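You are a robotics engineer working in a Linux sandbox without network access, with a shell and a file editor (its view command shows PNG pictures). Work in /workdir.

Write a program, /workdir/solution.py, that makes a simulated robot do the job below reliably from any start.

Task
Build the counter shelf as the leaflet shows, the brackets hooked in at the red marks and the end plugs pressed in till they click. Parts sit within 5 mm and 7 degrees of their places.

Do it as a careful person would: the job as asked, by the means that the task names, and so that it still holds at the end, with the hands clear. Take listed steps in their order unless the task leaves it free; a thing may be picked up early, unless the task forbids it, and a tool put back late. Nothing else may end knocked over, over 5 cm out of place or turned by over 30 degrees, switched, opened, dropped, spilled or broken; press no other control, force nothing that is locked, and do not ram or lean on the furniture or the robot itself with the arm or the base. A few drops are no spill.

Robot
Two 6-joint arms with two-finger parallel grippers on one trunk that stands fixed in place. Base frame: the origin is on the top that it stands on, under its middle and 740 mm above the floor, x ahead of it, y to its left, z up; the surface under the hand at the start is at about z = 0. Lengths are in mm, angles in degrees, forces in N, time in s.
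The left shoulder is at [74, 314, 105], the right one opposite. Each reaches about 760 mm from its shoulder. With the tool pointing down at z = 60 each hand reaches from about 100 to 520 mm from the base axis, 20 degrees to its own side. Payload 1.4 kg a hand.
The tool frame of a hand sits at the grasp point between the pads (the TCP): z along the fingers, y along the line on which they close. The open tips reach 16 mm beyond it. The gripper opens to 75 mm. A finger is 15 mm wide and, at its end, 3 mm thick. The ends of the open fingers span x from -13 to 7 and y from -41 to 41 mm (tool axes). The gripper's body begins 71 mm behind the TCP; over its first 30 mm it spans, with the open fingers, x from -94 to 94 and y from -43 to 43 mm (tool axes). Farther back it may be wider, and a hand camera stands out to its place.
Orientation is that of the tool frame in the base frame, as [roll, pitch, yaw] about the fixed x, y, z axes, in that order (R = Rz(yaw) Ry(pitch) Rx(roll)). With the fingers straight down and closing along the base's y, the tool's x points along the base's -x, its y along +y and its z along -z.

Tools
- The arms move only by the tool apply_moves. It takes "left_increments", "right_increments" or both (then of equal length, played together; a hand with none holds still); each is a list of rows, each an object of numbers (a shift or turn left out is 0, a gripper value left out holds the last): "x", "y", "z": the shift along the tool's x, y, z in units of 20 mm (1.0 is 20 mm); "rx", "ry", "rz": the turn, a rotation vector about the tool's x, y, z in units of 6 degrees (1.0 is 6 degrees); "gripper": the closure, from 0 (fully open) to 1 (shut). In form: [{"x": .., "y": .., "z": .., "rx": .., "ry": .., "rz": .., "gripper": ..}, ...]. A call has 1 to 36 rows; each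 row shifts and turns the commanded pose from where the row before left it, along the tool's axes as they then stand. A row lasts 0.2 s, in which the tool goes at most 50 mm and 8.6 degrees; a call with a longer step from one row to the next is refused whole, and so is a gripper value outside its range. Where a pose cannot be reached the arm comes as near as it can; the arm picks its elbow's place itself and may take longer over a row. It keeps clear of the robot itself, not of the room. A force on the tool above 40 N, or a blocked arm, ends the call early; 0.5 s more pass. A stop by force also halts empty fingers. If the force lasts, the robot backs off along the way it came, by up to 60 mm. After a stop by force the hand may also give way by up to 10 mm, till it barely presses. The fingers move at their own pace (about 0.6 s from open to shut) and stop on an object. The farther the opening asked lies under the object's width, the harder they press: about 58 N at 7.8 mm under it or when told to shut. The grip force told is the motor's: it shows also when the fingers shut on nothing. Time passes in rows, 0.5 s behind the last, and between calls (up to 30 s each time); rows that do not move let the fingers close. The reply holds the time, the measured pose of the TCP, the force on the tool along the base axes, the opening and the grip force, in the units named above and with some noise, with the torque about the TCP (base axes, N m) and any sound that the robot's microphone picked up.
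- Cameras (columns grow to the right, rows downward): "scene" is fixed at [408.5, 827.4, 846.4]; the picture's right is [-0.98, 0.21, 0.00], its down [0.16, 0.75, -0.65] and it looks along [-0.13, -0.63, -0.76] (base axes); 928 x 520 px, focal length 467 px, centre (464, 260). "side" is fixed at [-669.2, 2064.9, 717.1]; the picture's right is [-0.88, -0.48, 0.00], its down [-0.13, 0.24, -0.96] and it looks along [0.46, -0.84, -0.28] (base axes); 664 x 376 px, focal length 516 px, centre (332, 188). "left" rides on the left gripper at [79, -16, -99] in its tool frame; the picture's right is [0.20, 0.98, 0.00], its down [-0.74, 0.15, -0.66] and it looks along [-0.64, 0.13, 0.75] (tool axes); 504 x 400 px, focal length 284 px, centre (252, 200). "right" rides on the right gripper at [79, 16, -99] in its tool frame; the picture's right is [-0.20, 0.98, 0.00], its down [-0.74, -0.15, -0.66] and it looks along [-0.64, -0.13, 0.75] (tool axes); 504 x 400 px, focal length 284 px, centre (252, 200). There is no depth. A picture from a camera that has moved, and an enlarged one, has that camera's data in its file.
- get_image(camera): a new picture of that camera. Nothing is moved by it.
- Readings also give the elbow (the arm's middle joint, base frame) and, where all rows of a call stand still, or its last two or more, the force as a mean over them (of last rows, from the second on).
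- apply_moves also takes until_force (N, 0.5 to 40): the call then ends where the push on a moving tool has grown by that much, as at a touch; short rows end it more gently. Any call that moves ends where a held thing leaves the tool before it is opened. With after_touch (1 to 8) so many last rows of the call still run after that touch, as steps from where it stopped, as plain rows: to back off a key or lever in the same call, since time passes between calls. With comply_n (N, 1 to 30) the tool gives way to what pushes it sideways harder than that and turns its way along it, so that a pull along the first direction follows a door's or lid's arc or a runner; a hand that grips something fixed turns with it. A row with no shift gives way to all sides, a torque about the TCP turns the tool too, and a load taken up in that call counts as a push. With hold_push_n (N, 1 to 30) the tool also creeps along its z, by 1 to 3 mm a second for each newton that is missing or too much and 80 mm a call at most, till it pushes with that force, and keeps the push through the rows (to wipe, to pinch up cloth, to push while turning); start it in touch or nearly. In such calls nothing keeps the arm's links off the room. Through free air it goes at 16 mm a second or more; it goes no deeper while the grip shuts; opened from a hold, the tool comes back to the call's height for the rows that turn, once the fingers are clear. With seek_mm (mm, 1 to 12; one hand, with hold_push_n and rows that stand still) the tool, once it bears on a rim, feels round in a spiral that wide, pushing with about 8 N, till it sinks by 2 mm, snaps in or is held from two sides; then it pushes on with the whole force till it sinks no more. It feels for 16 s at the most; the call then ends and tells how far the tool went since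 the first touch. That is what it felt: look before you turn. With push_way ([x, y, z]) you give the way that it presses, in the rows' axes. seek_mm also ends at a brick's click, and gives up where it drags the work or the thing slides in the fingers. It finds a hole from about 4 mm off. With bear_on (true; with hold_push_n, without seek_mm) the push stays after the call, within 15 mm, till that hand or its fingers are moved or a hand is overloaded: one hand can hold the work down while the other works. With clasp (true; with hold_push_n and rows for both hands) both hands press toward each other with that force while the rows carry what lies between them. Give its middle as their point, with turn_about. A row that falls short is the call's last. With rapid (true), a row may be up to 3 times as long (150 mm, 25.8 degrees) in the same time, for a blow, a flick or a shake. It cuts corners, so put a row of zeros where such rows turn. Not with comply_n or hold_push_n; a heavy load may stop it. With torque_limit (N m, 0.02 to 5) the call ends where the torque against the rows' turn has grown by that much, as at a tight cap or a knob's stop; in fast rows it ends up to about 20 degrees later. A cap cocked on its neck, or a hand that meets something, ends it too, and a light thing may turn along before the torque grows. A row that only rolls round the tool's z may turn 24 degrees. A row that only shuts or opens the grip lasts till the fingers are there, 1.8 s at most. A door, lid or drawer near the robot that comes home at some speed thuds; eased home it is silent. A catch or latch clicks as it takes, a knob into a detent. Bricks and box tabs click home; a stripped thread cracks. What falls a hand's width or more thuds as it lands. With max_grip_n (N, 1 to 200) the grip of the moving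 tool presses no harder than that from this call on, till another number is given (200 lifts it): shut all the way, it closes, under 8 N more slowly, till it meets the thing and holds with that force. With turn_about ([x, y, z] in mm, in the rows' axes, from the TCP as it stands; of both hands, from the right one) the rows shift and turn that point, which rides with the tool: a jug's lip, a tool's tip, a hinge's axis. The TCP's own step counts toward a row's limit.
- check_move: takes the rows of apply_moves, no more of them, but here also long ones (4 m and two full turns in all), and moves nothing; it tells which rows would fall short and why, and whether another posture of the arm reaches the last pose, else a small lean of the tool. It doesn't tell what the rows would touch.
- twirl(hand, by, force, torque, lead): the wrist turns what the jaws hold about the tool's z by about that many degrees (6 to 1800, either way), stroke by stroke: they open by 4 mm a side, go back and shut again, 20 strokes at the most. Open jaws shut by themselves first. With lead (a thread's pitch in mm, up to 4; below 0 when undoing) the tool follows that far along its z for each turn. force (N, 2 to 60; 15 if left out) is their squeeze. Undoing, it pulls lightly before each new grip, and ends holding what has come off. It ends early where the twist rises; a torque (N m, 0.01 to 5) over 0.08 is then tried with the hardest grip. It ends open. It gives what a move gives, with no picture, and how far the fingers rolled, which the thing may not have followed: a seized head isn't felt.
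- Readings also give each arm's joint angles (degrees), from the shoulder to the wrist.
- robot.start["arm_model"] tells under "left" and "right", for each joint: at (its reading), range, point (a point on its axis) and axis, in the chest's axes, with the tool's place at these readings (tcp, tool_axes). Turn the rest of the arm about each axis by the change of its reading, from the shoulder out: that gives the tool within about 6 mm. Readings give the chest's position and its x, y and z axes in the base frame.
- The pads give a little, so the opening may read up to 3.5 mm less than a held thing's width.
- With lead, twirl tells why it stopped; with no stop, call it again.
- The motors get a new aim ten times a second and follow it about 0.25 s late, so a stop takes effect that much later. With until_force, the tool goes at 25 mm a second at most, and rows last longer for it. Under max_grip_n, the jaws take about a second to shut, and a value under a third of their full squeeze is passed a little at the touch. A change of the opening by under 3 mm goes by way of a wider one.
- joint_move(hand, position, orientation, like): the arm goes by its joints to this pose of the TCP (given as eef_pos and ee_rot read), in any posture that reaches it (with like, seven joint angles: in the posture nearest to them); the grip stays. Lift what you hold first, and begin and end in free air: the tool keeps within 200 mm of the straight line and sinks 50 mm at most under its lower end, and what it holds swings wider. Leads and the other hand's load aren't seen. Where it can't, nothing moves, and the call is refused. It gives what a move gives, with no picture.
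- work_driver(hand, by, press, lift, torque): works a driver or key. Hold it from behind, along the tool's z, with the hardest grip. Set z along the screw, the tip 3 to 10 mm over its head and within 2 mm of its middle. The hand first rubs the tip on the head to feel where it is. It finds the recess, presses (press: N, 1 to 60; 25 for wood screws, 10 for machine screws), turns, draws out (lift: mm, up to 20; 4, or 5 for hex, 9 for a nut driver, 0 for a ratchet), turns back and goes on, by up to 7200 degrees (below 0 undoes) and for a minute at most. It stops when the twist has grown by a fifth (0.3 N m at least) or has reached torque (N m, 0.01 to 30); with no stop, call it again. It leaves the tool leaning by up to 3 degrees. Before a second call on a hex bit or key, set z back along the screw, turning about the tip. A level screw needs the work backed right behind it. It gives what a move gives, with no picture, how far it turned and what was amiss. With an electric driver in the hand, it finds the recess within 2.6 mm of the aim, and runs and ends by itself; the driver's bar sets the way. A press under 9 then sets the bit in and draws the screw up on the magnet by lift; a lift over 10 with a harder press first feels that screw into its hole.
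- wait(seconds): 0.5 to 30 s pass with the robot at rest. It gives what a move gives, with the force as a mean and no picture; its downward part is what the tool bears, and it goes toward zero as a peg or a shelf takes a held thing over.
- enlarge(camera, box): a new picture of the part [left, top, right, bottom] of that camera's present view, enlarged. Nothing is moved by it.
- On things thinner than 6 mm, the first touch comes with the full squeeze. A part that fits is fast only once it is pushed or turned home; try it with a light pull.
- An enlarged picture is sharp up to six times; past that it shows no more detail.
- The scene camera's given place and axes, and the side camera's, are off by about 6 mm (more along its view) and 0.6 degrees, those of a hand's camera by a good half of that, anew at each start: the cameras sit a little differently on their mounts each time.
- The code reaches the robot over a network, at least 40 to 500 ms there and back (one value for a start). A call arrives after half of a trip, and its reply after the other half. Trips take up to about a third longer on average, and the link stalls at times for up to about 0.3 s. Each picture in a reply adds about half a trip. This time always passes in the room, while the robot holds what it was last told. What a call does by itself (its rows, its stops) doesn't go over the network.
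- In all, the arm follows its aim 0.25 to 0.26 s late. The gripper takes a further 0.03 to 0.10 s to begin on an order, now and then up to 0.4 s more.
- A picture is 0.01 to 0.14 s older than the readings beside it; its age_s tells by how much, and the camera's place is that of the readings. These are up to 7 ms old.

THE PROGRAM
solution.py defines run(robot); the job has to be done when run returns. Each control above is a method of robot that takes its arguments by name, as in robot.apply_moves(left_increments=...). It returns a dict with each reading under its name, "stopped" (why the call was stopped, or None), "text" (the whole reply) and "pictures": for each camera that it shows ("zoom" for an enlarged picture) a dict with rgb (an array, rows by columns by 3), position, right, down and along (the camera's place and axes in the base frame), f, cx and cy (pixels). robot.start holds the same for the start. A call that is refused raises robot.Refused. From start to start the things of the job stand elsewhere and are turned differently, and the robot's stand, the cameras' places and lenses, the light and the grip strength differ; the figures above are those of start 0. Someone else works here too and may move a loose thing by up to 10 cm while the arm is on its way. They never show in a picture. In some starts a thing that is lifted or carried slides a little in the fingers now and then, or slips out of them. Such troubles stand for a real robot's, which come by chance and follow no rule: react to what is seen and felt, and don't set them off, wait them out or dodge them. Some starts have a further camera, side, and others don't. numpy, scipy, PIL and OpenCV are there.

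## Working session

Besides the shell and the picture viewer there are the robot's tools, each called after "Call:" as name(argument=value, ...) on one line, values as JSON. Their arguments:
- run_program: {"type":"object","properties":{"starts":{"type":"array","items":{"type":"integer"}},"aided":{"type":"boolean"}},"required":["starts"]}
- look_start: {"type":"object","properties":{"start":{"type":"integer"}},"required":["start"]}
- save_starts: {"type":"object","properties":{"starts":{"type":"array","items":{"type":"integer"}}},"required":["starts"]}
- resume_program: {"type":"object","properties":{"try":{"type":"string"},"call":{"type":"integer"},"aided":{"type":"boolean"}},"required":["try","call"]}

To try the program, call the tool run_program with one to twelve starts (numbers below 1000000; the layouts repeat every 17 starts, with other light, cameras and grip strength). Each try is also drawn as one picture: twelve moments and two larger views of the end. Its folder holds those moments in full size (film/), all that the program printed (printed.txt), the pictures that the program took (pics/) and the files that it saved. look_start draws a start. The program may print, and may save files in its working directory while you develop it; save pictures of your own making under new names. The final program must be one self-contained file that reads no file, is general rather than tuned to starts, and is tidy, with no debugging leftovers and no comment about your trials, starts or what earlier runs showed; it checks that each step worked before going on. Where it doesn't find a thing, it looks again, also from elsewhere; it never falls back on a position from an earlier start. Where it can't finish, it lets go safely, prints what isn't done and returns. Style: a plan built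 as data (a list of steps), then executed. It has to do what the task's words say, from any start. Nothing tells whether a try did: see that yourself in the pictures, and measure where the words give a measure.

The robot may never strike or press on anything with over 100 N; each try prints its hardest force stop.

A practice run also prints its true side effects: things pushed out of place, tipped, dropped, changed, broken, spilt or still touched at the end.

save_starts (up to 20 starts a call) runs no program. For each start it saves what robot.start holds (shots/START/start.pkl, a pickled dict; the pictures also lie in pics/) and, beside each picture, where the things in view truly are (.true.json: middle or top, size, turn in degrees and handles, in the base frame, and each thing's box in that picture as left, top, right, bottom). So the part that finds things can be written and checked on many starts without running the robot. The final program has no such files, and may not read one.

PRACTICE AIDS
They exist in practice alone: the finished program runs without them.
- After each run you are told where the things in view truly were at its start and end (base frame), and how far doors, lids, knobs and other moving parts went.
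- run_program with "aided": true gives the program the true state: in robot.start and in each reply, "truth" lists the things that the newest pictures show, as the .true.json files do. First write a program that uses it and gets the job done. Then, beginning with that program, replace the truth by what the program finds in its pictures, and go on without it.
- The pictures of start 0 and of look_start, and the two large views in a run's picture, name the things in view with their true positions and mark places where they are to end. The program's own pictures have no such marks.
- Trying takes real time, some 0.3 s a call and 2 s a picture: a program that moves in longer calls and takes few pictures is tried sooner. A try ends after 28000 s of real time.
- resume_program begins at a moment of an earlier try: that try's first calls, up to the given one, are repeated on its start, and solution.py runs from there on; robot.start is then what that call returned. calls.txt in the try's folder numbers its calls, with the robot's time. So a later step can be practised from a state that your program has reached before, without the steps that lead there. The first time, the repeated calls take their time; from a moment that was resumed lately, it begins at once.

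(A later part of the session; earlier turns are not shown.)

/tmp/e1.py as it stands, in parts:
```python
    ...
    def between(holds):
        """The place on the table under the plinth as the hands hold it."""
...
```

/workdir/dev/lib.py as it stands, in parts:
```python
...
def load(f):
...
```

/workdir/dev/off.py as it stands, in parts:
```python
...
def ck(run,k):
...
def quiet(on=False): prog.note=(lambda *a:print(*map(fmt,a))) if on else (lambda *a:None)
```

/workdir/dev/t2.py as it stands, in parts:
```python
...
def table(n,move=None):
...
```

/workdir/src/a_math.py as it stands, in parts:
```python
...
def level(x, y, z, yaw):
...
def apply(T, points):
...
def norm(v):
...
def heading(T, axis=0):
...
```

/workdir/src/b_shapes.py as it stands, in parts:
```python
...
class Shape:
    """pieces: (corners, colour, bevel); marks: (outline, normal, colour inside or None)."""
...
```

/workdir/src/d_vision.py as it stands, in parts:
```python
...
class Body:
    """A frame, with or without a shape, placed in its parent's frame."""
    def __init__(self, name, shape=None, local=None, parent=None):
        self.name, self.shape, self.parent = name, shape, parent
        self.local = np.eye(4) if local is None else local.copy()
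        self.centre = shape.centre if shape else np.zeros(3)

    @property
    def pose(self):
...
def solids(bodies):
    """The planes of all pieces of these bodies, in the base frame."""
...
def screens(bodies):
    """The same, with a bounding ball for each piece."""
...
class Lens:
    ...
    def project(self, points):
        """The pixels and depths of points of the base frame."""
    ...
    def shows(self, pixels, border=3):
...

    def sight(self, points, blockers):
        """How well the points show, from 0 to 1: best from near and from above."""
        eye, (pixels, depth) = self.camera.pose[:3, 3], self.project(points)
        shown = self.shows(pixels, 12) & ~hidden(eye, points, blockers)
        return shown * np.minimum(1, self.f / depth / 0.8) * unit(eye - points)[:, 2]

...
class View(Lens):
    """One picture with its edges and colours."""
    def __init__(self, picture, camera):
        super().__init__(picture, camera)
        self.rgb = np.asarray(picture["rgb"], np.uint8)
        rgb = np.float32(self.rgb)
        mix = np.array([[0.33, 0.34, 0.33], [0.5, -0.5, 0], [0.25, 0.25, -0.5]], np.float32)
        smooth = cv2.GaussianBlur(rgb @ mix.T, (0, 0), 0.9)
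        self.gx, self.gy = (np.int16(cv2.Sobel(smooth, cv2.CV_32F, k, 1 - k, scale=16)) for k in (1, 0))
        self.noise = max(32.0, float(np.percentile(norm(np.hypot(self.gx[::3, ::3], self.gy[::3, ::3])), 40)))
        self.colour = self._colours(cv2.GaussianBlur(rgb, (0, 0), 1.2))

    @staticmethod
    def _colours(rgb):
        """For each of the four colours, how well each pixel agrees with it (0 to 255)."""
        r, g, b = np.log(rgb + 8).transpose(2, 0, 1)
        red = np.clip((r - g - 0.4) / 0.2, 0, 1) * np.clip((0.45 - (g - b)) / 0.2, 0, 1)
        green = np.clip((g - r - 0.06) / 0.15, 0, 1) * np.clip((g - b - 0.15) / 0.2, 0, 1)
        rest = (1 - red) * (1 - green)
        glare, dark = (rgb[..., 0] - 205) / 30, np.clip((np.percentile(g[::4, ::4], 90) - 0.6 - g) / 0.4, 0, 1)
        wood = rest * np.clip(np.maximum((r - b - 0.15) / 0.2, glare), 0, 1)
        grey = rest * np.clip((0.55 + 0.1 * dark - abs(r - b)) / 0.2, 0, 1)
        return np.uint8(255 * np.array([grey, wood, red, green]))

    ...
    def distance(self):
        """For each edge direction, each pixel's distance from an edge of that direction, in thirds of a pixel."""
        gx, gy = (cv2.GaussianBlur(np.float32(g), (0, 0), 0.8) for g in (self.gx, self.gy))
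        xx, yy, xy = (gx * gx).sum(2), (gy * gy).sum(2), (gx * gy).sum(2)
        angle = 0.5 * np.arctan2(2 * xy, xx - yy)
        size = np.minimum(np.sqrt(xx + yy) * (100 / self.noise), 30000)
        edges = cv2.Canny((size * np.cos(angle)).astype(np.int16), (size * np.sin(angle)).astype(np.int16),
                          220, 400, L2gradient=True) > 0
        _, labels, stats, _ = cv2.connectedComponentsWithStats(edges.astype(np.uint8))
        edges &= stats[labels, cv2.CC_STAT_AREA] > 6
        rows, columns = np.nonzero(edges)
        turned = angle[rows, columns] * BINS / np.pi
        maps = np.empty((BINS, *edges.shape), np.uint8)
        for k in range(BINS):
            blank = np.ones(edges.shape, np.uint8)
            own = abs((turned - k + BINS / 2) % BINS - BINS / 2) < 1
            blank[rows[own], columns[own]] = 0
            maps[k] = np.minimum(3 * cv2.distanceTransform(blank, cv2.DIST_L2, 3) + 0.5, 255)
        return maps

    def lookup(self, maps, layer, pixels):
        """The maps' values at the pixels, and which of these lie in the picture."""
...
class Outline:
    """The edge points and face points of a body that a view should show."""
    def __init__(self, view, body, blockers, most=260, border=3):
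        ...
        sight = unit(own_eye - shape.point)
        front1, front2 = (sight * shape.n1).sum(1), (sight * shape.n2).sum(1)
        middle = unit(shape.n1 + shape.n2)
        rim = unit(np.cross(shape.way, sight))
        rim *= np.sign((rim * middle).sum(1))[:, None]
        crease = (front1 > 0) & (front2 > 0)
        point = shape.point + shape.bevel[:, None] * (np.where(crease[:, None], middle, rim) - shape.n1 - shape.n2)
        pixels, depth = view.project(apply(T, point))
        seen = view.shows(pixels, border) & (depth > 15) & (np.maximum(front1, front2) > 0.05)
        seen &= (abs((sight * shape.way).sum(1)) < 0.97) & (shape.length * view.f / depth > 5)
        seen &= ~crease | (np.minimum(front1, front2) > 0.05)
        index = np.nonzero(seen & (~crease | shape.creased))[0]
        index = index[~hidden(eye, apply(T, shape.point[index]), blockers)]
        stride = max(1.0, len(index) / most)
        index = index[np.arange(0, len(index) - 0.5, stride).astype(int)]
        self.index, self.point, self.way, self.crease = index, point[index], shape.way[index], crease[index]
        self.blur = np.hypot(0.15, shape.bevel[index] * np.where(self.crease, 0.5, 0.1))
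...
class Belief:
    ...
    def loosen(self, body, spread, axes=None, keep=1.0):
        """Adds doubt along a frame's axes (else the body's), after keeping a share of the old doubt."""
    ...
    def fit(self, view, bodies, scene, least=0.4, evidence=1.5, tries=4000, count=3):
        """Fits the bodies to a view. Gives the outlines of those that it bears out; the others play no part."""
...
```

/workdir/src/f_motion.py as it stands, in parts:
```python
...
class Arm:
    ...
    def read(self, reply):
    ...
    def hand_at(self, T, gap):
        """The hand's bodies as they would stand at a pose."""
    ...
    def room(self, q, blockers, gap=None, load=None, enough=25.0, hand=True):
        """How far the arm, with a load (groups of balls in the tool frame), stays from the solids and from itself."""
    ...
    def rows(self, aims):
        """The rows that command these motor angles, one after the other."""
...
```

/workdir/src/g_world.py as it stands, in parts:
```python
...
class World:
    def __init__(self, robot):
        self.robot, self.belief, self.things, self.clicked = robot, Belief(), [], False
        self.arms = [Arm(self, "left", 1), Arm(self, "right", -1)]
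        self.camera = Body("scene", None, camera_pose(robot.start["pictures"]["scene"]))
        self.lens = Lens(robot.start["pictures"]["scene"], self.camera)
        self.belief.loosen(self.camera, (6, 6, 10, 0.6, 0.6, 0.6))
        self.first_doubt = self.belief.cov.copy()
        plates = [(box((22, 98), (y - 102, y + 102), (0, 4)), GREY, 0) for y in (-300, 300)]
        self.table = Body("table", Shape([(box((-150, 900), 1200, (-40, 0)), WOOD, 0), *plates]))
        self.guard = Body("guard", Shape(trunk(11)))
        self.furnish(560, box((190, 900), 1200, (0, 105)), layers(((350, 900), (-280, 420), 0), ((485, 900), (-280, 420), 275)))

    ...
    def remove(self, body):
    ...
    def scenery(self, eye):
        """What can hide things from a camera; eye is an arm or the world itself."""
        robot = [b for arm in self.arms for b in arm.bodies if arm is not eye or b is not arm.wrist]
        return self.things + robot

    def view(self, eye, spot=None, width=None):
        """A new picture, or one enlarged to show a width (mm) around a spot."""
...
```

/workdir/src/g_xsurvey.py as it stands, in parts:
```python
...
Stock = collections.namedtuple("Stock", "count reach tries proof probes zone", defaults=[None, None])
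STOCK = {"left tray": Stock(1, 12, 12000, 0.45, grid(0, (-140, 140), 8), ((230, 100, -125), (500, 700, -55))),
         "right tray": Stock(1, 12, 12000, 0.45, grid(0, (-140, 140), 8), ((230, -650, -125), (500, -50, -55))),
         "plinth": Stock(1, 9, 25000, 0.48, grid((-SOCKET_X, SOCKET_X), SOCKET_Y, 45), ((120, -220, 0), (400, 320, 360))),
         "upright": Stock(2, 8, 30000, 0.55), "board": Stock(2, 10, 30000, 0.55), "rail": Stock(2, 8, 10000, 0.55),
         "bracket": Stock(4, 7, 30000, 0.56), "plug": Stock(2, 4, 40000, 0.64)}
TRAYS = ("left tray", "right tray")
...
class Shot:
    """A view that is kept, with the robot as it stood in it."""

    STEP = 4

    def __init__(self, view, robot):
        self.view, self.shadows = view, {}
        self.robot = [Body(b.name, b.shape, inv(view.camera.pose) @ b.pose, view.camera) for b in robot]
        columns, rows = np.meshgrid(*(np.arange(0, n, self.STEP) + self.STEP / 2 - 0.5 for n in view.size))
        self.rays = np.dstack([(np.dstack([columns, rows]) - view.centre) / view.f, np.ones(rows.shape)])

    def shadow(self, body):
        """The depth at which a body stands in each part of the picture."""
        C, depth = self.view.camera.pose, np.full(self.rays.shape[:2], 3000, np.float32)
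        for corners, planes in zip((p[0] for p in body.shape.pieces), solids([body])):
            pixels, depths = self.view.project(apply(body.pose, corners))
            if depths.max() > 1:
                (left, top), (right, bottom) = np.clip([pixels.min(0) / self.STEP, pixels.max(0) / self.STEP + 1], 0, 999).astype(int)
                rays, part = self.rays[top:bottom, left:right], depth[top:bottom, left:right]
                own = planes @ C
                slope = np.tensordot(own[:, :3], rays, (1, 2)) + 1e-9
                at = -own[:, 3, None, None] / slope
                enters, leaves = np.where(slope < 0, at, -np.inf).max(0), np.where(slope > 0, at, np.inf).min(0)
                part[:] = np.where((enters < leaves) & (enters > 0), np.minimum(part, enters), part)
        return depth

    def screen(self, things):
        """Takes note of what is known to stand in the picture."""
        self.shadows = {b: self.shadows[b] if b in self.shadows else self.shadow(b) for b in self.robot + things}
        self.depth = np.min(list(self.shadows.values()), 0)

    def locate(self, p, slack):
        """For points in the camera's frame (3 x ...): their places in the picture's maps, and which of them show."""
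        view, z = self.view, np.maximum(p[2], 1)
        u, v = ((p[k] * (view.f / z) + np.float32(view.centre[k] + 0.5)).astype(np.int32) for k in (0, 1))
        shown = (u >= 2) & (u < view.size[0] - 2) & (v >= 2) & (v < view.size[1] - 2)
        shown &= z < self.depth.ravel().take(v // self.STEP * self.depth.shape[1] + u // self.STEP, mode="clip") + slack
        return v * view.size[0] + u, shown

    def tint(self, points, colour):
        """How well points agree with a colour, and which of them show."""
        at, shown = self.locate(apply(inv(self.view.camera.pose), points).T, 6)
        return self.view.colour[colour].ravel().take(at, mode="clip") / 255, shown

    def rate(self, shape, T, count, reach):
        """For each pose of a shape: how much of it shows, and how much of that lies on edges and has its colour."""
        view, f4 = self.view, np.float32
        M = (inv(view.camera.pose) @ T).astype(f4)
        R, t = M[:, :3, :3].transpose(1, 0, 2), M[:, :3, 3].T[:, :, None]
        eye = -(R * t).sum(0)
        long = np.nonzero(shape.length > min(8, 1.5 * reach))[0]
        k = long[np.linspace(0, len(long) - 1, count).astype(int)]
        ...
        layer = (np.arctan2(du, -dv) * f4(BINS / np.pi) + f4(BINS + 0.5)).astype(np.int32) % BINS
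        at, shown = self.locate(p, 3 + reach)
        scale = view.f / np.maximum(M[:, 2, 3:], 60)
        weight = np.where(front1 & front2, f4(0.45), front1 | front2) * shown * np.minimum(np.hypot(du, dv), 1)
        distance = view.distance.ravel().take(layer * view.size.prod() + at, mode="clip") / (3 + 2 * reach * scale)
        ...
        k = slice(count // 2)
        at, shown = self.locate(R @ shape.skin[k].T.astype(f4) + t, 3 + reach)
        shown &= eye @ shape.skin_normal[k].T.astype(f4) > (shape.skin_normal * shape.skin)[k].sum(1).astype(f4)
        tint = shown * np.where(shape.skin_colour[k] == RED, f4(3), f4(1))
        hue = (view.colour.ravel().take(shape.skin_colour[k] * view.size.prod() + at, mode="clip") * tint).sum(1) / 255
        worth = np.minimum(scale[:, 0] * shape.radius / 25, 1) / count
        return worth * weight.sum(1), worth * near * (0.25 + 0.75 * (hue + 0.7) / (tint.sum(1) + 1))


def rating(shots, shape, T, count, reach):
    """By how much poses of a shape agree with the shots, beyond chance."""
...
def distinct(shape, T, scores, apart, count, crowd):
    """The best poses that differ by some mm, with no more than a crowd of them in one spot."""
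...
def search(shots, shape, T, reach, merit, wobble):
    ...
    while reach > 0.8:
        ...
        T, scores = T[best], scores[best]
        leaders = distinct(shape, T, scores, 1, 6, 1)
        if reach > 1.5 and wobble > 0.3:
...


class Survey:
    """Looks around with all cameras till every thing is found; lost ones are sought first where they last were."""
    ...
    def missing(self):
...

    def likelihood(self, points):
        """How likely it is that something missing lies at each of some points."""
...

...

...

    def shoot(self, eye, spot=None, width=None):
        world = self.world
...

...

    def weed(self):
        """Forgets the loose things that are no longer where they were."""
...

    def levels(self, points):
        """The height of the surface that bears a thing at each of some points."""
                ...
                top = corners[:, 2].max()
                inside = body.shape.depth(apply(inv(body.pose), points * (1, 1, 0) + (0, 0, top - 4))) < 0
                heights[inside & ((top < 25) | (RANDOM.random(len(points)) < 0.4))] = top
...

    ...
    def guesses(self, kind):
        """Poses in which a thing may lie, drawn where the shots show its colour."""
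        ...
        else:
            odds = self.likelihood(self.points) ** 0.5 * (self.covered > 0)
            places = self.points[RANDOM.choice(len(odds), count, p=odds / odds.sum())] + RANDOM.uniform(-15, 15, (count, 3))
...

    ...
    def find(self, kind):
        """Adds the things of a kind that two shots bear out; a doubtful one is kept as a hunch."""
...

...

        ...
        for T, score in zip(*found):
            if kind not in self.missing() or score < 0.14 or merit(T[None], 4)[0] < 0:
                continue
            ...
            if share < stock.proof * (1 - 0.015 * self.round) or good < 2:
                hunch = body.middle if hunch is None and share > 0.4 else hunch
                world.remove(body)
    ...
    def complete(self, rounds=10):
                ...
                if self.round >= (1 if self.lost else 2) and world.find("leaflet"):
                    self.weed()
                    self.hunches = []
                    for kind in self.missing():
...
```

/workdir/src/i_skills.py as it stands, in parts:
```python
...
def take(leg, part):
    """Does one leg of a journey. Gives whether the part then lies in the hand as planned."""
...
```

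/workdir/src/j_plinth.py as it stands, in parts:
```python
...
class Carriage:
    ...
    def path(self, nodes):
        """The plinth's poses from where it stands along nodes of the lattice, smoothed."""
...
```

View /workdir/v/m.png

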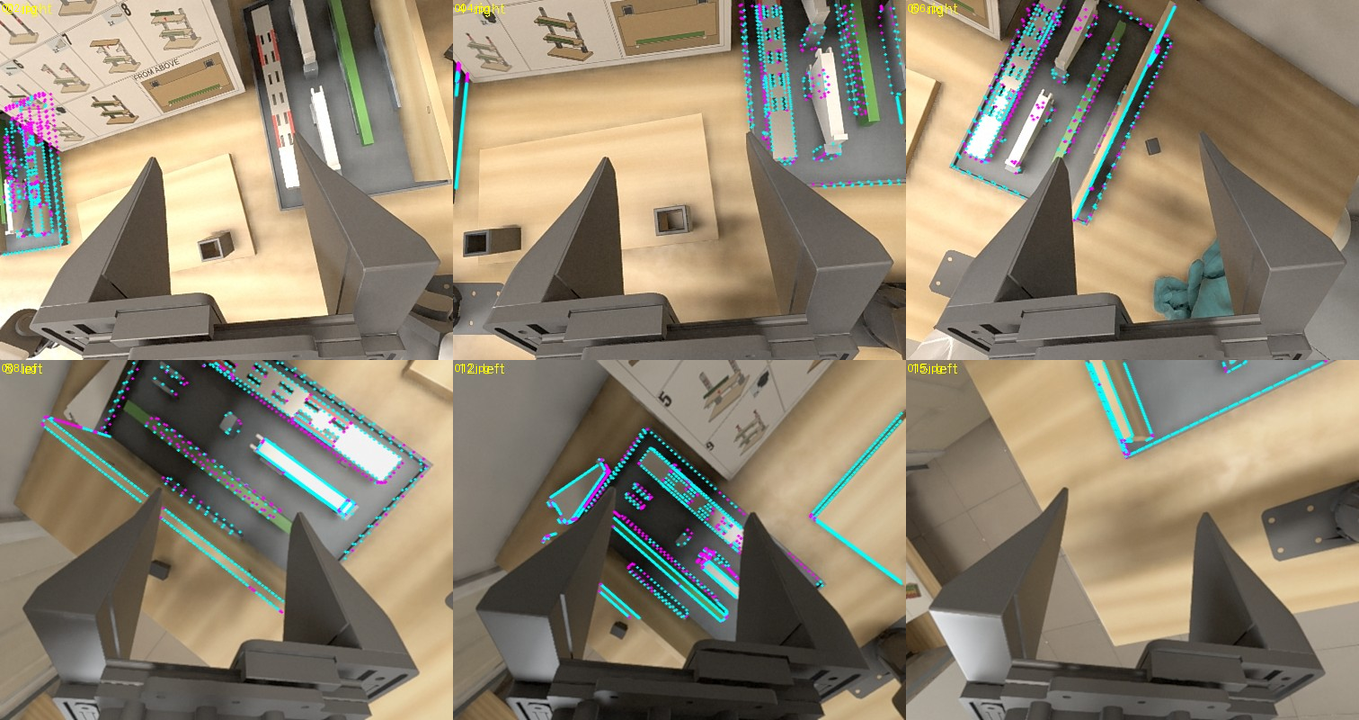

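```bash
cd /workdir; grep -h "try bracket\|  pic" runs/025_start6/log.txt | cut -c1-130 | tail -42; echo; grep -h "try rail\|  pic\|leaflet" runs/025_start8/log.txt | cut -c1-130
```

```text
   64 c34 try bracket [333.0 350.2 23.9] [0.1 0.4 0.9] -88.72 0.22 0.20 0 2
   64 c34 try bracket [225.1 354.6 14.3] [-1.0 0.0 0.1] -149.39 0.20 0.41 1 2
   64 c34 try bracket [402.4 500.2 33.4] [0.1 -0.0 -1.0] 90.62 0.19 0.34 1 2
   64 c34 try bracket [311.9 -265.8 42.7] [-0.1 0.0 1.0] -90.08 0.19 0.35 1 3
   64 c35   pic11 scene 0.2s lef0.8 upr0.8 boa0.6 pli0.8 rai0.8 bra0.8 plu0.8
   84 c38   pic12 left 0.5s lef0.6 upr0.7 boa1.0 pli0.8 rai0.9 bra0.7
   84 c39   pic13 left 0.1s lef0.8 upr0.8 bra0.8
   84 c39 try bracket [348.6 501.0 30.4] [0.1 -0.1 -1.0] 90.96 0.28 0.36 2 2
   84 c39 try bracket [207.8 365.4 23.3] [-0.0 0.3 0.9] 0.47 0.21 0.21 1 4
   84 c39 try bracket [356.9 316.9 13.9] [1.0 -0.0 -0.0] 41.11 0.20 0.28 1 4
   84 c40   pic14 scene 0.2s lef0.7 upr0.9 boa0.7 pli0.7 rai0.8 bra0.8 plu0.8
  100 c43   pic15 left 0.3s lef0.9 upr0.8 boa0.6 rai0.8 bra0.7
  100 c44   pic16 left 0.1s lef1.0 boa0.8
  100 c44 try bracket [209.6 370.0 23.1] [-0.2 0.3 0.9] -0.67 0.26 0.27 3 5
  100 c44 try bracket [357.3 501.1 27.7] [0.2 0.3 1.0] 89.93 0.25 0.34 1 2
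  100 c44 try bracket [240.0 710.1 29.8] [-0.0 -0.1 1.0] 75.14 0.24 0.06 1 2
  100 c44 try bracket [315.2 501.5 26.2] [-0.0 0.4 0.9] -90.02 0.21 0.23 1 3
  100 c44 try bracket [414.8 217.2 30.0] [0.1 -0.0 -1.0] 2.49 0.21 0.29 0 3
  100 c45   pic17 scene 0.4s 
  118 c48   pic18 right 0.4s rig0.7 upr1.0 boa0.9 bra0.7 rai0.9
  118 c48 try bracket [209.2 366.6 21.2] [-0.2 0.3 0.9] -1.20 0.25 0.22 2 5
  118 c48 try bracket [209.6 400.2 22.7] [0.2 0.4 0.9] -179.46 0.24 0.24 2 4
  118 c48 try bracket [367.5 501.0 30.3] [-0.1 0.3 0.9] -89.12 0.19 0.27 1 2
  118 c48 try bracket [317.4 -257.0 30.4] [0.0 0.0 1.0] -88.35 0.19 0.24 1 4
  118 c49   pic19 scene 0.3s lef0.7 upr0.8 boa0.6 pli0.8 bra1.0 plu0.8
  133 c52   pic20 left 0.2s lef0.7 upr0.7 boa0.9 pli0.8 rai1.0 bra0.6
  133 c53   pic21 left 0.1s lef0.9 boa0.8 rai1.0 bra0.9
  133 c53 try bracket [209.2 401.4 21.1] [0.2 0.3 0.9] 179.93 0.30 0.27 3 5
  133 c53 try bracket [350.8 500.7 29.5] [0.2 0.1 1.0] 89.90 0.25 0.29 1 4
  133 c53 try bracket [265.9 500.1 34.1] [0.2 -0.0 -1.0] 89.71 0.23 0.30 1 4
  133 c53 try bracket [210.5 429.6 26.4] [0.1 -0.0 -1.0] 177.35 0.22 0.27 2 5
  133 c54   pic22 scene 0.2s upr0.8 boa0.6 pli0.5 bra0.7 plu0.8
  149 c57   pic23 right 0.6s rig0.6 boa0.8 pli0.5 rai0.9 bra0.7
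  149 c57 try bracket [208.9 431.1 24.0] [0.1 0.4 0.9] 178.61 0.32 0.34 2 4
  149 c57 try bracket [210.1 398.0 29.9] [-0.1 0.0 -1.0] -0.13 0.27 0.29 2 4
  149 c57 try bracket [210.6 455.2 23.1] [0.1 0.3 1.0] -179.42 0.25 0.30 1 4
  149 c57 try bracket [268.5 502.2 26.4] [0.2 0.3 0.9] 91.29 0.24 0.21 1 4
  149 c58   pic24 scene 0.2s rig0.4 upr0.8 boa0.6 pli0.7 bra0.8 bra0.8 plu0.8
  160 c61   pic25 right 0.5s rig0.6 upr0.8 boa0.7 pli0.7 rai1.0 bra0.7 bra0.7
  160 c61 try bracket [209.1 446.8 22.6] [0.2 0.3 0.9] 179.02 0.33 0.37 2 4
  160 c61 try bracket [207.7 373.0 24.4] [0.1 0.4 0.9] -178.88 0.31 0.22 1 4
  160 c61 try bracket [211.9 415.8 35.5] [0.1 0.0 1.0] 177.94 0.29 0.42 3 4

   18 c15   pic1 scene 0.0s 
   25 c18   pic2 right 0.0s 
   25 c18 leaflet [487.7 50.3 132.5] -89.56
   25 c19   pic3 scene 0.1s lef0.7 upr0.8 boa0.8
   29 c22   pic4 right 0.3s rig0.7 upr0.8
   29 c23   pic5 scene 0.4s rig0.6 upr0.9 boa0.7
   40 c27   pic6 right 0.3s lef0.6 upr0.7 boa0.7
   40 c27 try rail [386.4 -308.2 23.4] [-0.0 0.0 1.0] 170.79 0.34 0.95 2 2
   40 c28   pic7 scene 0.2s rig0.7 upr0.9 boa0.7 pli0.6 rai0.9 bra0.7 bra0.8
   56 c31   pic8 left 0.4s lef0.7 upr0.7 boa0.8 pli0.9 bra0.5 bra0.8 plu0.8
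   56 c32   pic9 left 0.1s lef0.9 upr0.9 bra0.8 bra0.9
   56 c32 try rail [368.5 334.3 14.0] [0.0 -1.0 -0.0] -0.03 0.18 0.58 1 2
   56 c32 try rail [429.5 -315.4 22.1] [0.0 0.0 1.0] 170.57 0.15 0.58 2 2
   56 c33   pic10 scene 0.4s rig0.7 upr0.9 boa0.7 pli0.6 rai0.9 bra0.7 bra0.8
   68 c36   pic11 right 0.7s rig0.6 upr0.7 boa0.9 pli0.7 rai1.0 bra0.7 bra0.8 rai0.7
   68 c37   pic12 right 0.3s rig0.8 boa1.0 rai0.9
   68 c37 weeded leaflet [486.4 38.4 132.4] 0.12 5
```

```bash
cd /workdir; python3 dev/mont.py 3 0 0.55 runs/025_start6/o/0{01,07,11,14,17,19}.jpg; python3 - <<'E'
import glob,pickle,numpy as np
for f in sorted(glob.glob('/workdir/runs/025_start6/o/*.pkl')):
    d=pickle.load(open(f,'rb'));p=np.linalg.inv(d['C'])@[603,403,7,1];print(f[-7:-4],d['C'][:3,3].round(),(d['c']+d['f']*p[:2]/p[2]).round(),round(d['f']/p[2],2))
E
```

```text
001 [-490.  906.  908.] [183. 192.] 1.22
002 [ 306. -452.  345.] [-397. -179.] 0.83
003 [-491.  911.  908.] [-42. 272.] 1.29
004 [129. 157. 382.] [228. 487.] 0.62
005 [-491.  911.  907.] [269.  36.] 1.08
006 [ 403. -407.  304.] [ 58. -36.] 0.47
007 [-491.  926.  905.] [389.  22.] 1.05
008 [292. 459. 316.] [ 301. -124.] 0.98
009 [292. 460. 316.] [ 185. -290.] 2.29
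010 [292. 460. 316.] [  82. -346.] 2.04
011 [-491.  923.  905.] [268.  38.] 1.08
012 [242. 234. 349.] [-54. 112.] 0.81
013 [241. 234. 348.] [-498. -248.] 2.3
014 [-491.  921.  906.] [255.  73.] 1.11
015 [246. 524. 278.] [ 534. -998.] 2.72
016 [246. 524. 278.] [  847. -2133.] 5.69
017 [-491.  921.  907.] [-587.  402.] 1.41
018 [ 222. -364.  358.] [-1115. -1605.] 2.46
019 [-491.  921.  907.] [336.  22.] 1.05
020 [259. 461. 340.] [176. -71.] 0.83
021 [259. 461. 339.] [ 195. -653.] 2.15
022 [-492.  916.  908.] [-591.  402.] 1.41
023 [ 334. -175.  392.] [  82. -540.] 1.09
024 [-491.  911.  910.] [-653.  351.] 1.36
025 [ 352. -422.  331.] [ -86. -205.] 0.65
```

View /workdir/v/m.png

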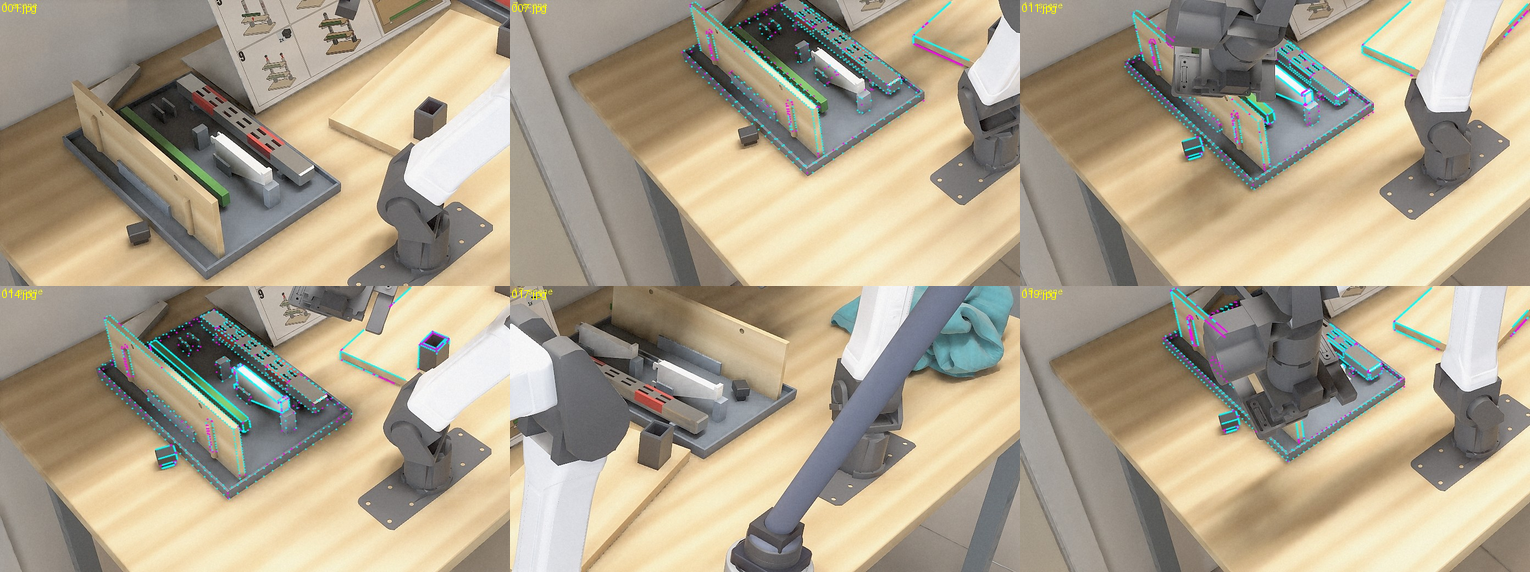

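```bash
cd /workdir
python3 - <<'E'
import sys;sys.path.insert(0,'dev');from ed import *
sub('d_vision.py','''    def sight(self, points, blockers):''','''    def bare(self, pixels):
        """Which pixels may show an edge of something new."""
        return True

    def sight(self, points, blockers):''',
'''        self.colour = self._colours(cv2.GaussianBlur(rgb, (0, 0), 1.2))
''','''        self.colour = self._colours(cv2.GaussianBlur(rgb, (0, 0), 1.2))
        self.claimed = np.zeros(rgb.shape[:2], np.uint8)

    def bare(self, pixels):
        return self.lookup(self.claimed, 0, pixels)[0] == 0

    def claim(self, outline):
        """Sets aside the edges that an outline accounts for."""
        pixels, depths = self.project(apply(outline.body.pose, outline.point))
        for (u, v), depth in zip(np.round(pixels), depths):
            cv2.circle(self.claimed, (int(u), int(v)), int(1.8 + 0.7 * self.f / depth), 1, -1)
        self.__dict__.pop("distance", None)
''',
'''        edges &= stats[labels, cv2.CC_STAT_AREA] > 6
''','''        edges &= (stats[labels, cv2.CC_STAT_AREA] > 6) & (self.claimed == 0)
''',
'''seen = view.shows(pixels, border) & (depth > 15)''','''seen = view.shows(pixels, border) & view.bare(pixels) & (depth > 15)''')
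sub('g_xsurvey.py','''        self.shadows = {b: self.shadows[b] if b in self.shadows else self.shadow(b) for b in self.robot + things}
        self.depth = np.min(list(self.shadows.values()), 0)
''','''        for body in [b for b in self.robot + things if b not in self.noted]:
            self.depth = np.minimum(self.depth, self.shadow(body))
            if body in things:
                self.view.claim(Outline(self.view, body, screens(self.robot + things), 9000))
            self.noted.append(body)
''','''self.view, self.shadows = view, {}''','''self.view, self.noted = view, []''',
'''np.ones(rows.shape)])

    def shadow''','''np.ones(rows.shape)])
        self.depth = np.full(rows.shape, 3000, np.float32)

    def shadow''',
'''        scale = view.f / np.maximum(M[:, 2, 3:], 60)
''','''        shown &= view.claimed.ravel().take(at, mode="clip") == 0
        scale = view.f / np.maximum(M[:, 2, 3:], 60)
''')
between('g_xsurvey.py','    def weed(self)','    def levels','')
between('g_xsurvey.py','    def likelihood','    def shoot','''    def likelihood(self, points, kinds):
        """How likely it is that a missing thing of these kinds lies at each of some points. A tray brings half the kit."""
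        def around(middle, x, y):
            return np.exp(-0.5 * (((points - middle)[:, :2] / (x, y)) ** 4).sum(1))

        world = self.world
        zones = [np.array(STOCK[kind].zone)[:, :2] for kind in kinds if STOCK[kind].zone]
        value = 0.01 + sum(2 * around((*zone.mean(0), 0), *np.ptp(zone, axis=0) / 2.5) for zone in zones)
        trays = [b.middle for b in world.things if b.name in TRAYS]
        for tray in trays:
            own = collections.Counter(b.name for b in world.things if norm(b.origin - tray) <= norm(b.origin - trays).min())
            lacking = any(own[kind] < STOCK[kind].count / 2 for kind in kinds if not STOCK[kind].zone)
            value += around(tray - (15, 0, 0), 260, 200) * (1 if lacking and not self.lost else 0.08)
        value += sum(2 * around(b.middle, 110, 110) for b in self.lost if b.name in kinds)
        return value * (world.room.shape.depth(points) > 0 if world.find("leaflet") else 1)

    def worth(self):
        """What a look at each point of the table is worth now."""
        worth = self.likelihood(self.points, self.missing()) * (0.02 + np.exp(-1.5 * self.covered))
        for middle in self.hunches:
            worth[norm(self.points - middle).argmin()] += 0.2 * worth.sum()
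        return worth

''')
sub('g_xsurvey.py','self.likelihood(self.points) ** 0.5','self.likelihood(self.points, [kind]) ** 0.5','''                    self.weed()
''','','hunch is None and share > 0.4 ','hunch is None and share > 0.45 ')
sub('d_vision.py','''        self.centre = shape.centre if shape else np.zeros(3)
''','''        self.centre = shape.centre if shape else np.zeros(3)
        self.origin = self.middle
''')
E
cat > dev/s9.py <<'E'
# offline survey search on the pictures of a run: s9.py run npics
import sys;exec(open('/workdir/dev/off.py').read())
run=sys.argv[1];N=int(sys.argv[2]);W,_=ck(run,'s');quiet(True)
import resource
for b in W.things: b.origin=b.middle
for b in list(W.things):
    if b.name not in ('left tray','right tray','leaflet','upright','board'): W.remove(b)
for b in W.things: W.belief.loosen(b,(.5,.2))
S=Survey(W)
for k in range(1,N+1):
    d=pickle.load(open(f'/workdir/runs/{run}/o/{k:03}.pkl','rb'));rgb=cv2.imread(f'/workdir/runs/{run}/o/{k:03}r.jpg')[:,:,::-1]
    scene=rgb.shape[1]>600
    cam=Body('c',None,d['C']);v=View(dict(rgb=rgb,f=d['f'],cx=d['c'][0]+.5,cy=d['c'][1]+.5),cam);W.belief.loosen(cam,(6,.5))
    rob=[]
    if not scene:
        a=W.arms[int(d['C'][1,3]<70)];rob=a.hand_at(d['C']@inv(a.camera.local),75);rob=rob[:1]+rob[2:]
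    W.belief.fit(v,[b for b in W.things if b.name!='leaflet'],W.things+rob)
    S.covered+=v.sight(S.points,screens(W.things+rob));S.shots.append(Shot(v,rob))
print('MB',resource.getrusage(0).ru_maxrss//1024)
for kind in S.missing():
    t=time.time();S.find(kind);print(kind,round(time.time()-t,1),'s MB',resource.getrusage(0).ru_maxrss//1024)
print(S.missing())
E
export OMP_NUM_THREADS=1; python3 dev/s9.py 025_start1 10 | cut -c1-150
```

```text
MB 243
try plinth [220.4 66.4 34.2] [0.0 0.0 1.0] 94.44 0.34 0.71 4 5
plinth 3.5 s MB 341
pegs [0.1 -0.5]
try rail [403.3 430.8 22.6] [0.0 0.0 1.0] -0.20 0.32 0.83 2 3
pegs [0.5 -0.5]
try rail [400.3 -296.7 24.2] [-0.0 -0.0 1.0] -0.22 0.27 0.84 4 4
rail 2.3 s MB 341
try bracket [313.9 381.5 35.3] [-0.0 0.0 1.0] -90.37 0.49 0.74 3 3
try bracket [576.8 444.3 9.2] [-1.0 0.0 0.0] 33.62 0.39 0.72 2 2
try bracket [311.7 -245.7 35.9] [0.0 -0.0 1.0] -90.17 0.38 0.73 4 4
try bracket [466.7 -246.3 35.4] [0.0 -0.0 1.0] -90.04 0.33 0.75 4 4
bracket 3.5 s MB 515
try plug [386.9 585.1 11.1] [-0.0 -0.0 1.0] -164.98 0.34 0.91 2 2
try plug [44.9 285.1 12.7] [-0.0 -0.2 1.0] 11.09 0.23 0.44 1 1
try plug [375.3 250.5 9.0] [-0.0 -0.9 0.3] 165.07 0.21 0.16 0 3
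try plug [49.4 330.0 8.7] [-0.0 -0.9 0.4] -151.60 0.17 0.16 0 1
try plug [67.4 272.6 9.2] [-0.0 0.9 0.4] 10.85 0.17 0.24 0 1
try plug [385.0 236.6 9.4] [0.0 -0.9 0.3] 164.59 0.16 0.40 1 3
plug 3.8 s MB 593
['plug']
```

```bash
cd /workdir; python3 - <<'E'
import sys;sys.path.insert(0,'dev');from ed import *
sub('g_xsurvey.py','''inside = body.shape.depth(apply(inv(body.pose), points * (1, 1, 0) + (0, 0, top - 4))) < 0''','''inside = (solids([body])[0] @ (np.c_[points[:, :2], points[:, :2] * 0] + (0, 0, top - 4, 1)).T).max(0) < 0''')
E
cat > dev/s10.py <<'E'
import sys
s=open('/workdir/dev/s9.py').read();exec(s[:s.index("for kind in S.missing")])
for kind in ('plinth','rail','bracket'): S.find(kind)
P=np.array([376,-422.,12]);G=S.guesses('plug');m=G[:,:3,3];print('near',(norm((m-P)[:,:2])<6).sum(),len(G))
T=np.array([level(376+dx,-422+dy,10,a) for a in range(0,180,10) for dx in range(-8,9,2) for dy in range(-8,9,2)])
for reach,n in((4,36),(2,80),(1,110)):
    r=rating(S.shots,SHAPES['plug'],T,n,reach);g=np.sort(rating(S.shots,SHAPES['plug'],G,n,reach))[::-1];print(reach,r.max(),T[r.argmax()][:3,3],heading(T[r.argmax()]),g[[0,100,1000,5000]])
for sh in S.shots: print(sh.rate(SHAPES['plug'],T[[r.argmax()]],110,1),sh.tint(P[None],GREY))
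E
export OMP_NUM_THREADS=1; python3 dev/s10.py 025_start1 10 | cut -c1-190 | tail -15
```

```text
try bracket [466.7 -246.3 35.4] [0.0 -0.0 1.0] -90.04 0.33 0.75 4 4
near 17 40000
4 0.11550576702617764 [ 376. -426.   10.] 40.0 [ 0.33  0.15  0.05 -0.03]
2 0.09119859327466957 [ 376. -426.   10.] 40.0 [ 0.27  0.07  0.   -0.05]
1 0.09218837006211114 [ 376. -426.   10.] 40.0 [ 0.18  0.02 -0.03 -0.06]
(array([0.]), array([0.])) (array([1.]), array([False]))
(array([0.06]), array([0.02])) (array([1.]), array([False]))
(array([0.]), array([0.])) (array([0.]), array([False]))
(array([0.]), array([0.])) (array([1.]), array([False]))
(array([0.]), array([0.])) (array([1.]), array([False]))
(array([0.21]), array([0.11])) (array([1.]), array([ True]))
(array([0.]), array([0.])) (array([1.]), array([False]))
(array([0.]), array([0.])) (array([1.]), array([False]))
(array([0.]), array([0.])) (array([1.]), array([False]))
(array([0.]), array([0.])) (array([1.]), array([False]))
```

```bash
cd /workdir; python3 - <<'E'
import sys;sys.path.insert(0,'dev');from ed import *
sub('g_world.py','''        self.guard = Body''','''        self.plates = Body("plates", Shape(plates))
        self.guard = Body''','return self.things + robot','return [*self.things, *robot, self.plates]')
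sub('g_xsurvey.py','''            if body in things:
                self.view.claim(Outline(self.view, body, screens(self.robot + things), 9000))
''','''            if body.name not in ("link", "finger"):
                self.view.claim(Outline(self.view, body, screens(self.robot + things), 9000))
''')
between('g_xsurvey.py','    def locate','    def tint','''    def locate(self, p, slack):
        """For points in the camera's frame (3 x ...): their places in the maps, which show, and which show against the table."""
        view, z = self.view, np.maximum(p[2], 1)
        u, v = ((p[k] * (view.f / z) + np.float32(view.centre[k] + 0.5)).astype(np.int32) for k in (0, 1))
        behind = self.depth.ravel().take(v // self.STEP * self.depth.shape[1] + u // self.STEP, mode="clip")
        shown = (u >= 2) & (u < view.size[0] - 2) & (v >= 2) & (v < view.size[1] - 2) & (z < behind + slack)
        return v * view.size[0] + u, shown, behind == self.FAR

''')
sub('g_xsurvey.py','at, shown = self.locate(apply','at, shown, _ = self.locate(apply','at, shown = self.locate(p,','at, shown, _ = self.locate(p,','at, shown = self.locate(R','at, shown, clear = self.locate(R',
'STEP = 4','STEP, FAR = 4, 3000','np.full(rows.shape, 3000,','np.full(rows.shape, self.FAR,','np.full(self.rays.shape[:2], 3000, np.float32)','np.full_like(self.depth, self.FAR)',
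'''        hue = (view.colour.ravel().take(shape.skin_colour[k] * view.size.prod() + at, mode="clip") * tint).sum(1) / 255
''','''        hue = view.colour.ravel().take(shape.skin_colour[k] * view.size.prod() + at, mode="clip") * tint
        hue = (hue * np.where(clear & (shape.skin_colour[k] != WOOD), f4(1.6), f4(1))).sum(1) / 255
''','distinct(shape, T, scores, 1, 6, 1)','distinct(shape, T, scores, 1, 8, 1)','score < 0.14','score < 0.12')
sub('dev/s9.py','    W.belief.fit(v,',"    rob=rob+[Body('plates',Shape(W.table.shape.pieces[1:]))]\n    W.belief.fit(v,")
E
export OMP_NUM_THREADS=1; (python3 dev/s9.py 025_start1 10 | cut -c1-150 > /tmp/a1 &  python3 dev/s9.py 025_start2 10 | cut -c1-150 > /tmp/a2; wait); (python3 dev/s9.py 025_start5 10 | cut -c1-150 > /tmp/a5 &  python3 dev/s9.py 025_start8 12 | cut -c1-150 > /tmp/a8; wait); grep -hv pegs /tmp/a[1258]
```

```text
MB 242
try plinth [220.2 66.5 34.1] [0.0 0.0 1.0] 94.53 0.43 0.71 4 5
plinth 3.5 s MB 346
try rail [403.1 430.7 22.6] [0.0 0.0 1.0] -0.25 0.33 0.85 2 3
try rail [400.5 -296.5 24.2] [-0.0 -0.0 1.0] -0.17 0.28 0.83 4 4
rail 2.1 s MB 346
try bracket [313.7 381.5 35.4] [-0.0 0.0 1.0] -90.43 0.50 0.74 3 3
try bracket [311.8 -245.6 36.0] [0.0 -0.0 1.0] -90.16 0.39 0.73 4 4
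try bracket [561.4 446.0 30.4] [-0.2 0.0 1.0] -18.45 0.36 0.36 0 2
try bracket [440.9 675.6 27.8] [-0.0 -0.0 1.0] 89.86 0.36 0.20 0 1
try bracket [466.7 -245.7 35.6] [0.0 -0.0 1.0] -90.16 0.33 0.77 4 4
try bracket [99.2 -527.5 23.8] [0.0 -0.1 -1.0] -5.66 0.27 0.49 1 1
try bracket [468.9 684.9 26.3] [0.0 -0.0 1.0] 92.04 0.26 0.00 0 2
bracket 3.3 s MB 346
try plug [387.4 584.9 10.5] [-0.0 0.0 1.0] -164.93 0.59 0.89 2 2
try plug [389.0 234.8 8.6] [-0.1 0.9 0.3] -21.06 0.31 0.34 1 3
try plug [553.8 498.5 28.1] [0.0 0.1 1.0] 74.28 0.28 0.00 0 0
try plug [486.8 740.6 12.5] [-0.1 1.0 -0.0] -173.25 0.28 0.29 0 1
try plug [370.0 245.1 12.5] [-0.1 0.1 1.0] 164.42 0.26 0.20 0 3
try plug [343.7 -579.5 10.2] [0.1 0.9 0.3] -53.56 0.26 0.32 0 1
try plug [96.7 -579.9 12.0] [-0.1 1.0 0.2] 87.75 0.26 0.46 1 1
try plug [598.2 486.4 10.7] [0.0 -1.0 -0.1] 162.87 0.24 0.31 1 2
plug 3.1 s MB 346
['bracket', 'plug']
MB 244
try plinth [233.6 68.4 34.4] [-0.0 0.0 1.0] -70.16 0.40 0.58 5 5
plinth 3.7 s MB 339
try rail [396.7 429.2 23.3] [0.0 -0.0 1.0] -0.30 0.34 0.83 3 3
try rail [391.0 -294.7 25.0] [0.0 0.0 1.0] -0.37 0.21 0.82 2 2
rail 2.2 s MB 339
try bracket [462.5 379.2 36.7] [0.0 -0.0 1.0] -90.57 0.53 0.78 2 3
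try bracket [307.3 380.3 36.0] [0.0 0.0 1.0] -90.35 0.44 0.66 1 2
try bracket [395.3 708.5 26.7] [-0.0 -0.0 1.0] 88.62 0.42 0.00 0 1
try bracket [425.9 694.3 14.0] [0.0 0.3 0.9] -91.37 0.37 0.03 0 1
try bracket [474.9 -244.5 20.9] [-0.0 0.3 0.9] 89.24 0.37 0.68 3 3
try bracket [368.9 695.5 26.3] [-0.0 0.0 1.0] 88.90 0.35 0.00 0 1
try bracket [295.7 -238.7 35.4] [-0.0 -0.0 1.0] -106.07 0.34 0.76 2 2
try bracket [435.6 744.8 24.5] [-0.0 -0.0 -1.0] 92.72 0.31 0.01 0 1
bracket 3.9 s MB 339
try plug [288.8 581.2 14.0] [0.0 0.2 1.0] 73.29 0.51 0.76 2 2
try plug [257.6 309.6 20.3] [0.0 -0.9 0.4] 178.62 0.43 0.00 0 0
try plug [289.6 370.8 19.4] [0.9 0.1 0.4] 73.18 0.42 0.50 1 1
try plug [324.9 308.3 18.7] [-0.0 -0.9 0.4] 179.19 0.41 0.00 0 0
try plug [308.5 371.7 22.1] [-0.0 0.9 0.4] -2.02 0.37 0.28 0 2
try plug [88.4 -188.6 14.3] [-0.0 -0.1 -1.0] -42.74 0.32 0.48 1 2
try plug [396.1 745.6 13.3] [-0.1 0.0 1.0] -177.19 0.30 0.00 0 1
plug 3.0 s MB 339
['bracket', 'plug']
MB 274
try plinth [245.9 94.9 34.2] [-0.0 0.0 1.0] 79.83 0.29 0.67 3 4
plinth 3.8 s MB 345
try rail [399.9 437.8 23.3] [0.0 0.0 1.0] -2.02 0.45 0.86 2 2
try rail [397.7 -293.8 23.3] [-0.0 -0.0 1.0] 0.40 0.37 0.84 3 3
rail 2.7 s MB 345
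try bracket [581.7 -236.1 6.8] [-1.0 0.0 0.0] 87.32 0.55 0.79 2 2
try bracket [309.8 390.2 33.9] [-0.0 0.0 1.0] -91.72 0.49 0.69 3 3
try bracket [410.8 126.9 28.3] [-0.2 0.0 -1.0] -179.20 0.29 0.48 1 3
try bracket [414.1 211.2 14.8] [-0.1 0.3 0.9] 174.06 0.28 0.34 0 2
try bracket [414.0 237.1 13.1] [-0.1 0.3 0.9] 176.45 0.27 0.33 0 2
try bracket [309.1 -243.8 34.4] [-0.0 -0.0 1.0] -89.84 0.27 0.57 3 3
try bracket [191.9 718.5 15.9] [0.1 0.3 0.9] 0.44 0.25 0.41 1 1
try bracket [164.0 727.8 6.6] [1.0 -0.1 -0.0] -54.87 0.23 0.37 1 1
bracket 4.3 s MB 345
try plug [244.7 445.7 18.8] [0.0 0.0 1.0] -92.87 0.46 0.76 1 1
try plug [349.9 -415.8 13.8] [0.1 0.1 1.0] -14.39 0.42 0.85 1 1
try plug [176.7 678.1 12.2] [-1.0 0.1 0.0] -9.19 0.37 0.20 0 1
try plug [198.9 663.7 11.6] [-0.0 -0.0 1.0] 175.18 0.37 0.20 0 1
try plug [173.3 661.9 12.8] [0.2 0.0 1.0] -10.73 0.32 0.29 0 1
try plug [198.2 680.9 12.8] [0.1 0.2 1.0] 4.71 0.32 0.51 1 1
try plug [68.6 667.9 11.3] [-0.1 0.8 0.6] 176.09 0.31 0.34 0 1
try plug [385.4 671.8 13.3] [1.0 0.1 0.0] -81.76 0.29 0.28 1 2
plug 3.5 s MB 345
['bracket', 'plug']
MB 272
try plinth [277.3 79.6 34.3] [-0.0 -0.0 1.0] -85.14 0.45 0.64 6 6
plinth 4.6 s MB 351
try rail [385.7 -308.8 24.4] [0.0 -0.0 1.0] -9.48 0.46 0.96 3 3
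try rail [430.9 584.0 7.9] [0.0 1.0 0.0] 16.79 0.19 0.74 1 1
rail 2.4 s MB 351
try bracket [459.8 -270.1 35.2] [-0.0 -0.0 1.0] -99.38 0.49 0.83 3 3
try bracket [306.8 -244.7 34.9] [-0.0 0.0 1.0] -99.45 0.47 0.71 3 3
try bracket [408.2 -59.4 27.1] [-0.2 -0.0 1.0] -179.09 0.44 0.20 1 5
try bracket [407.8 762.0 29.6] [0.0 -0.0 1.0] 160.64 0.41 0.59 1 2
try bracket [542.1 -134.4 24.5] [0.0 -0.0 -1.0] 89.68 0.41 0.27 1 3
try bracket [464.6 384.7 35.3] [-0.0 0.0 1.0] -89.79 0.38 0.85 3 3
try bracket [436.8 -34.4 7.9] [1.0 0.0 0.0] -21.19 0.33 0.22 0 5
try bracket [467.1 -133.9 25.2] [0.0 -0.1 -1.0] 87.34 0.33 0.17 1 4
bracket 4.9 s MB 351
try plug [262.6 -389.3 12.9] [-0.2 0.1 1.0] -113.76 0.60 0.72 2 2
try plug [427.1 240.4 13.4] [0.9 0.1 0.4] 161.65 0.47 0.32 0 2
try plug [406.5 -58.2 10.8] [0.1 0.9 0.5] 91.34 0.44 0.20 0 4
try plug [106.7 424.1 8.7] [-0.0 0.9 0.4] -123.98 0.43 0.25 0 1
try plug [199.1 541.3 10.7] [0.0 0.0 1.0] -134.90 0.42 0.71 3 3
plug 3.3 s MB 351
['rail', 'bracket']
```

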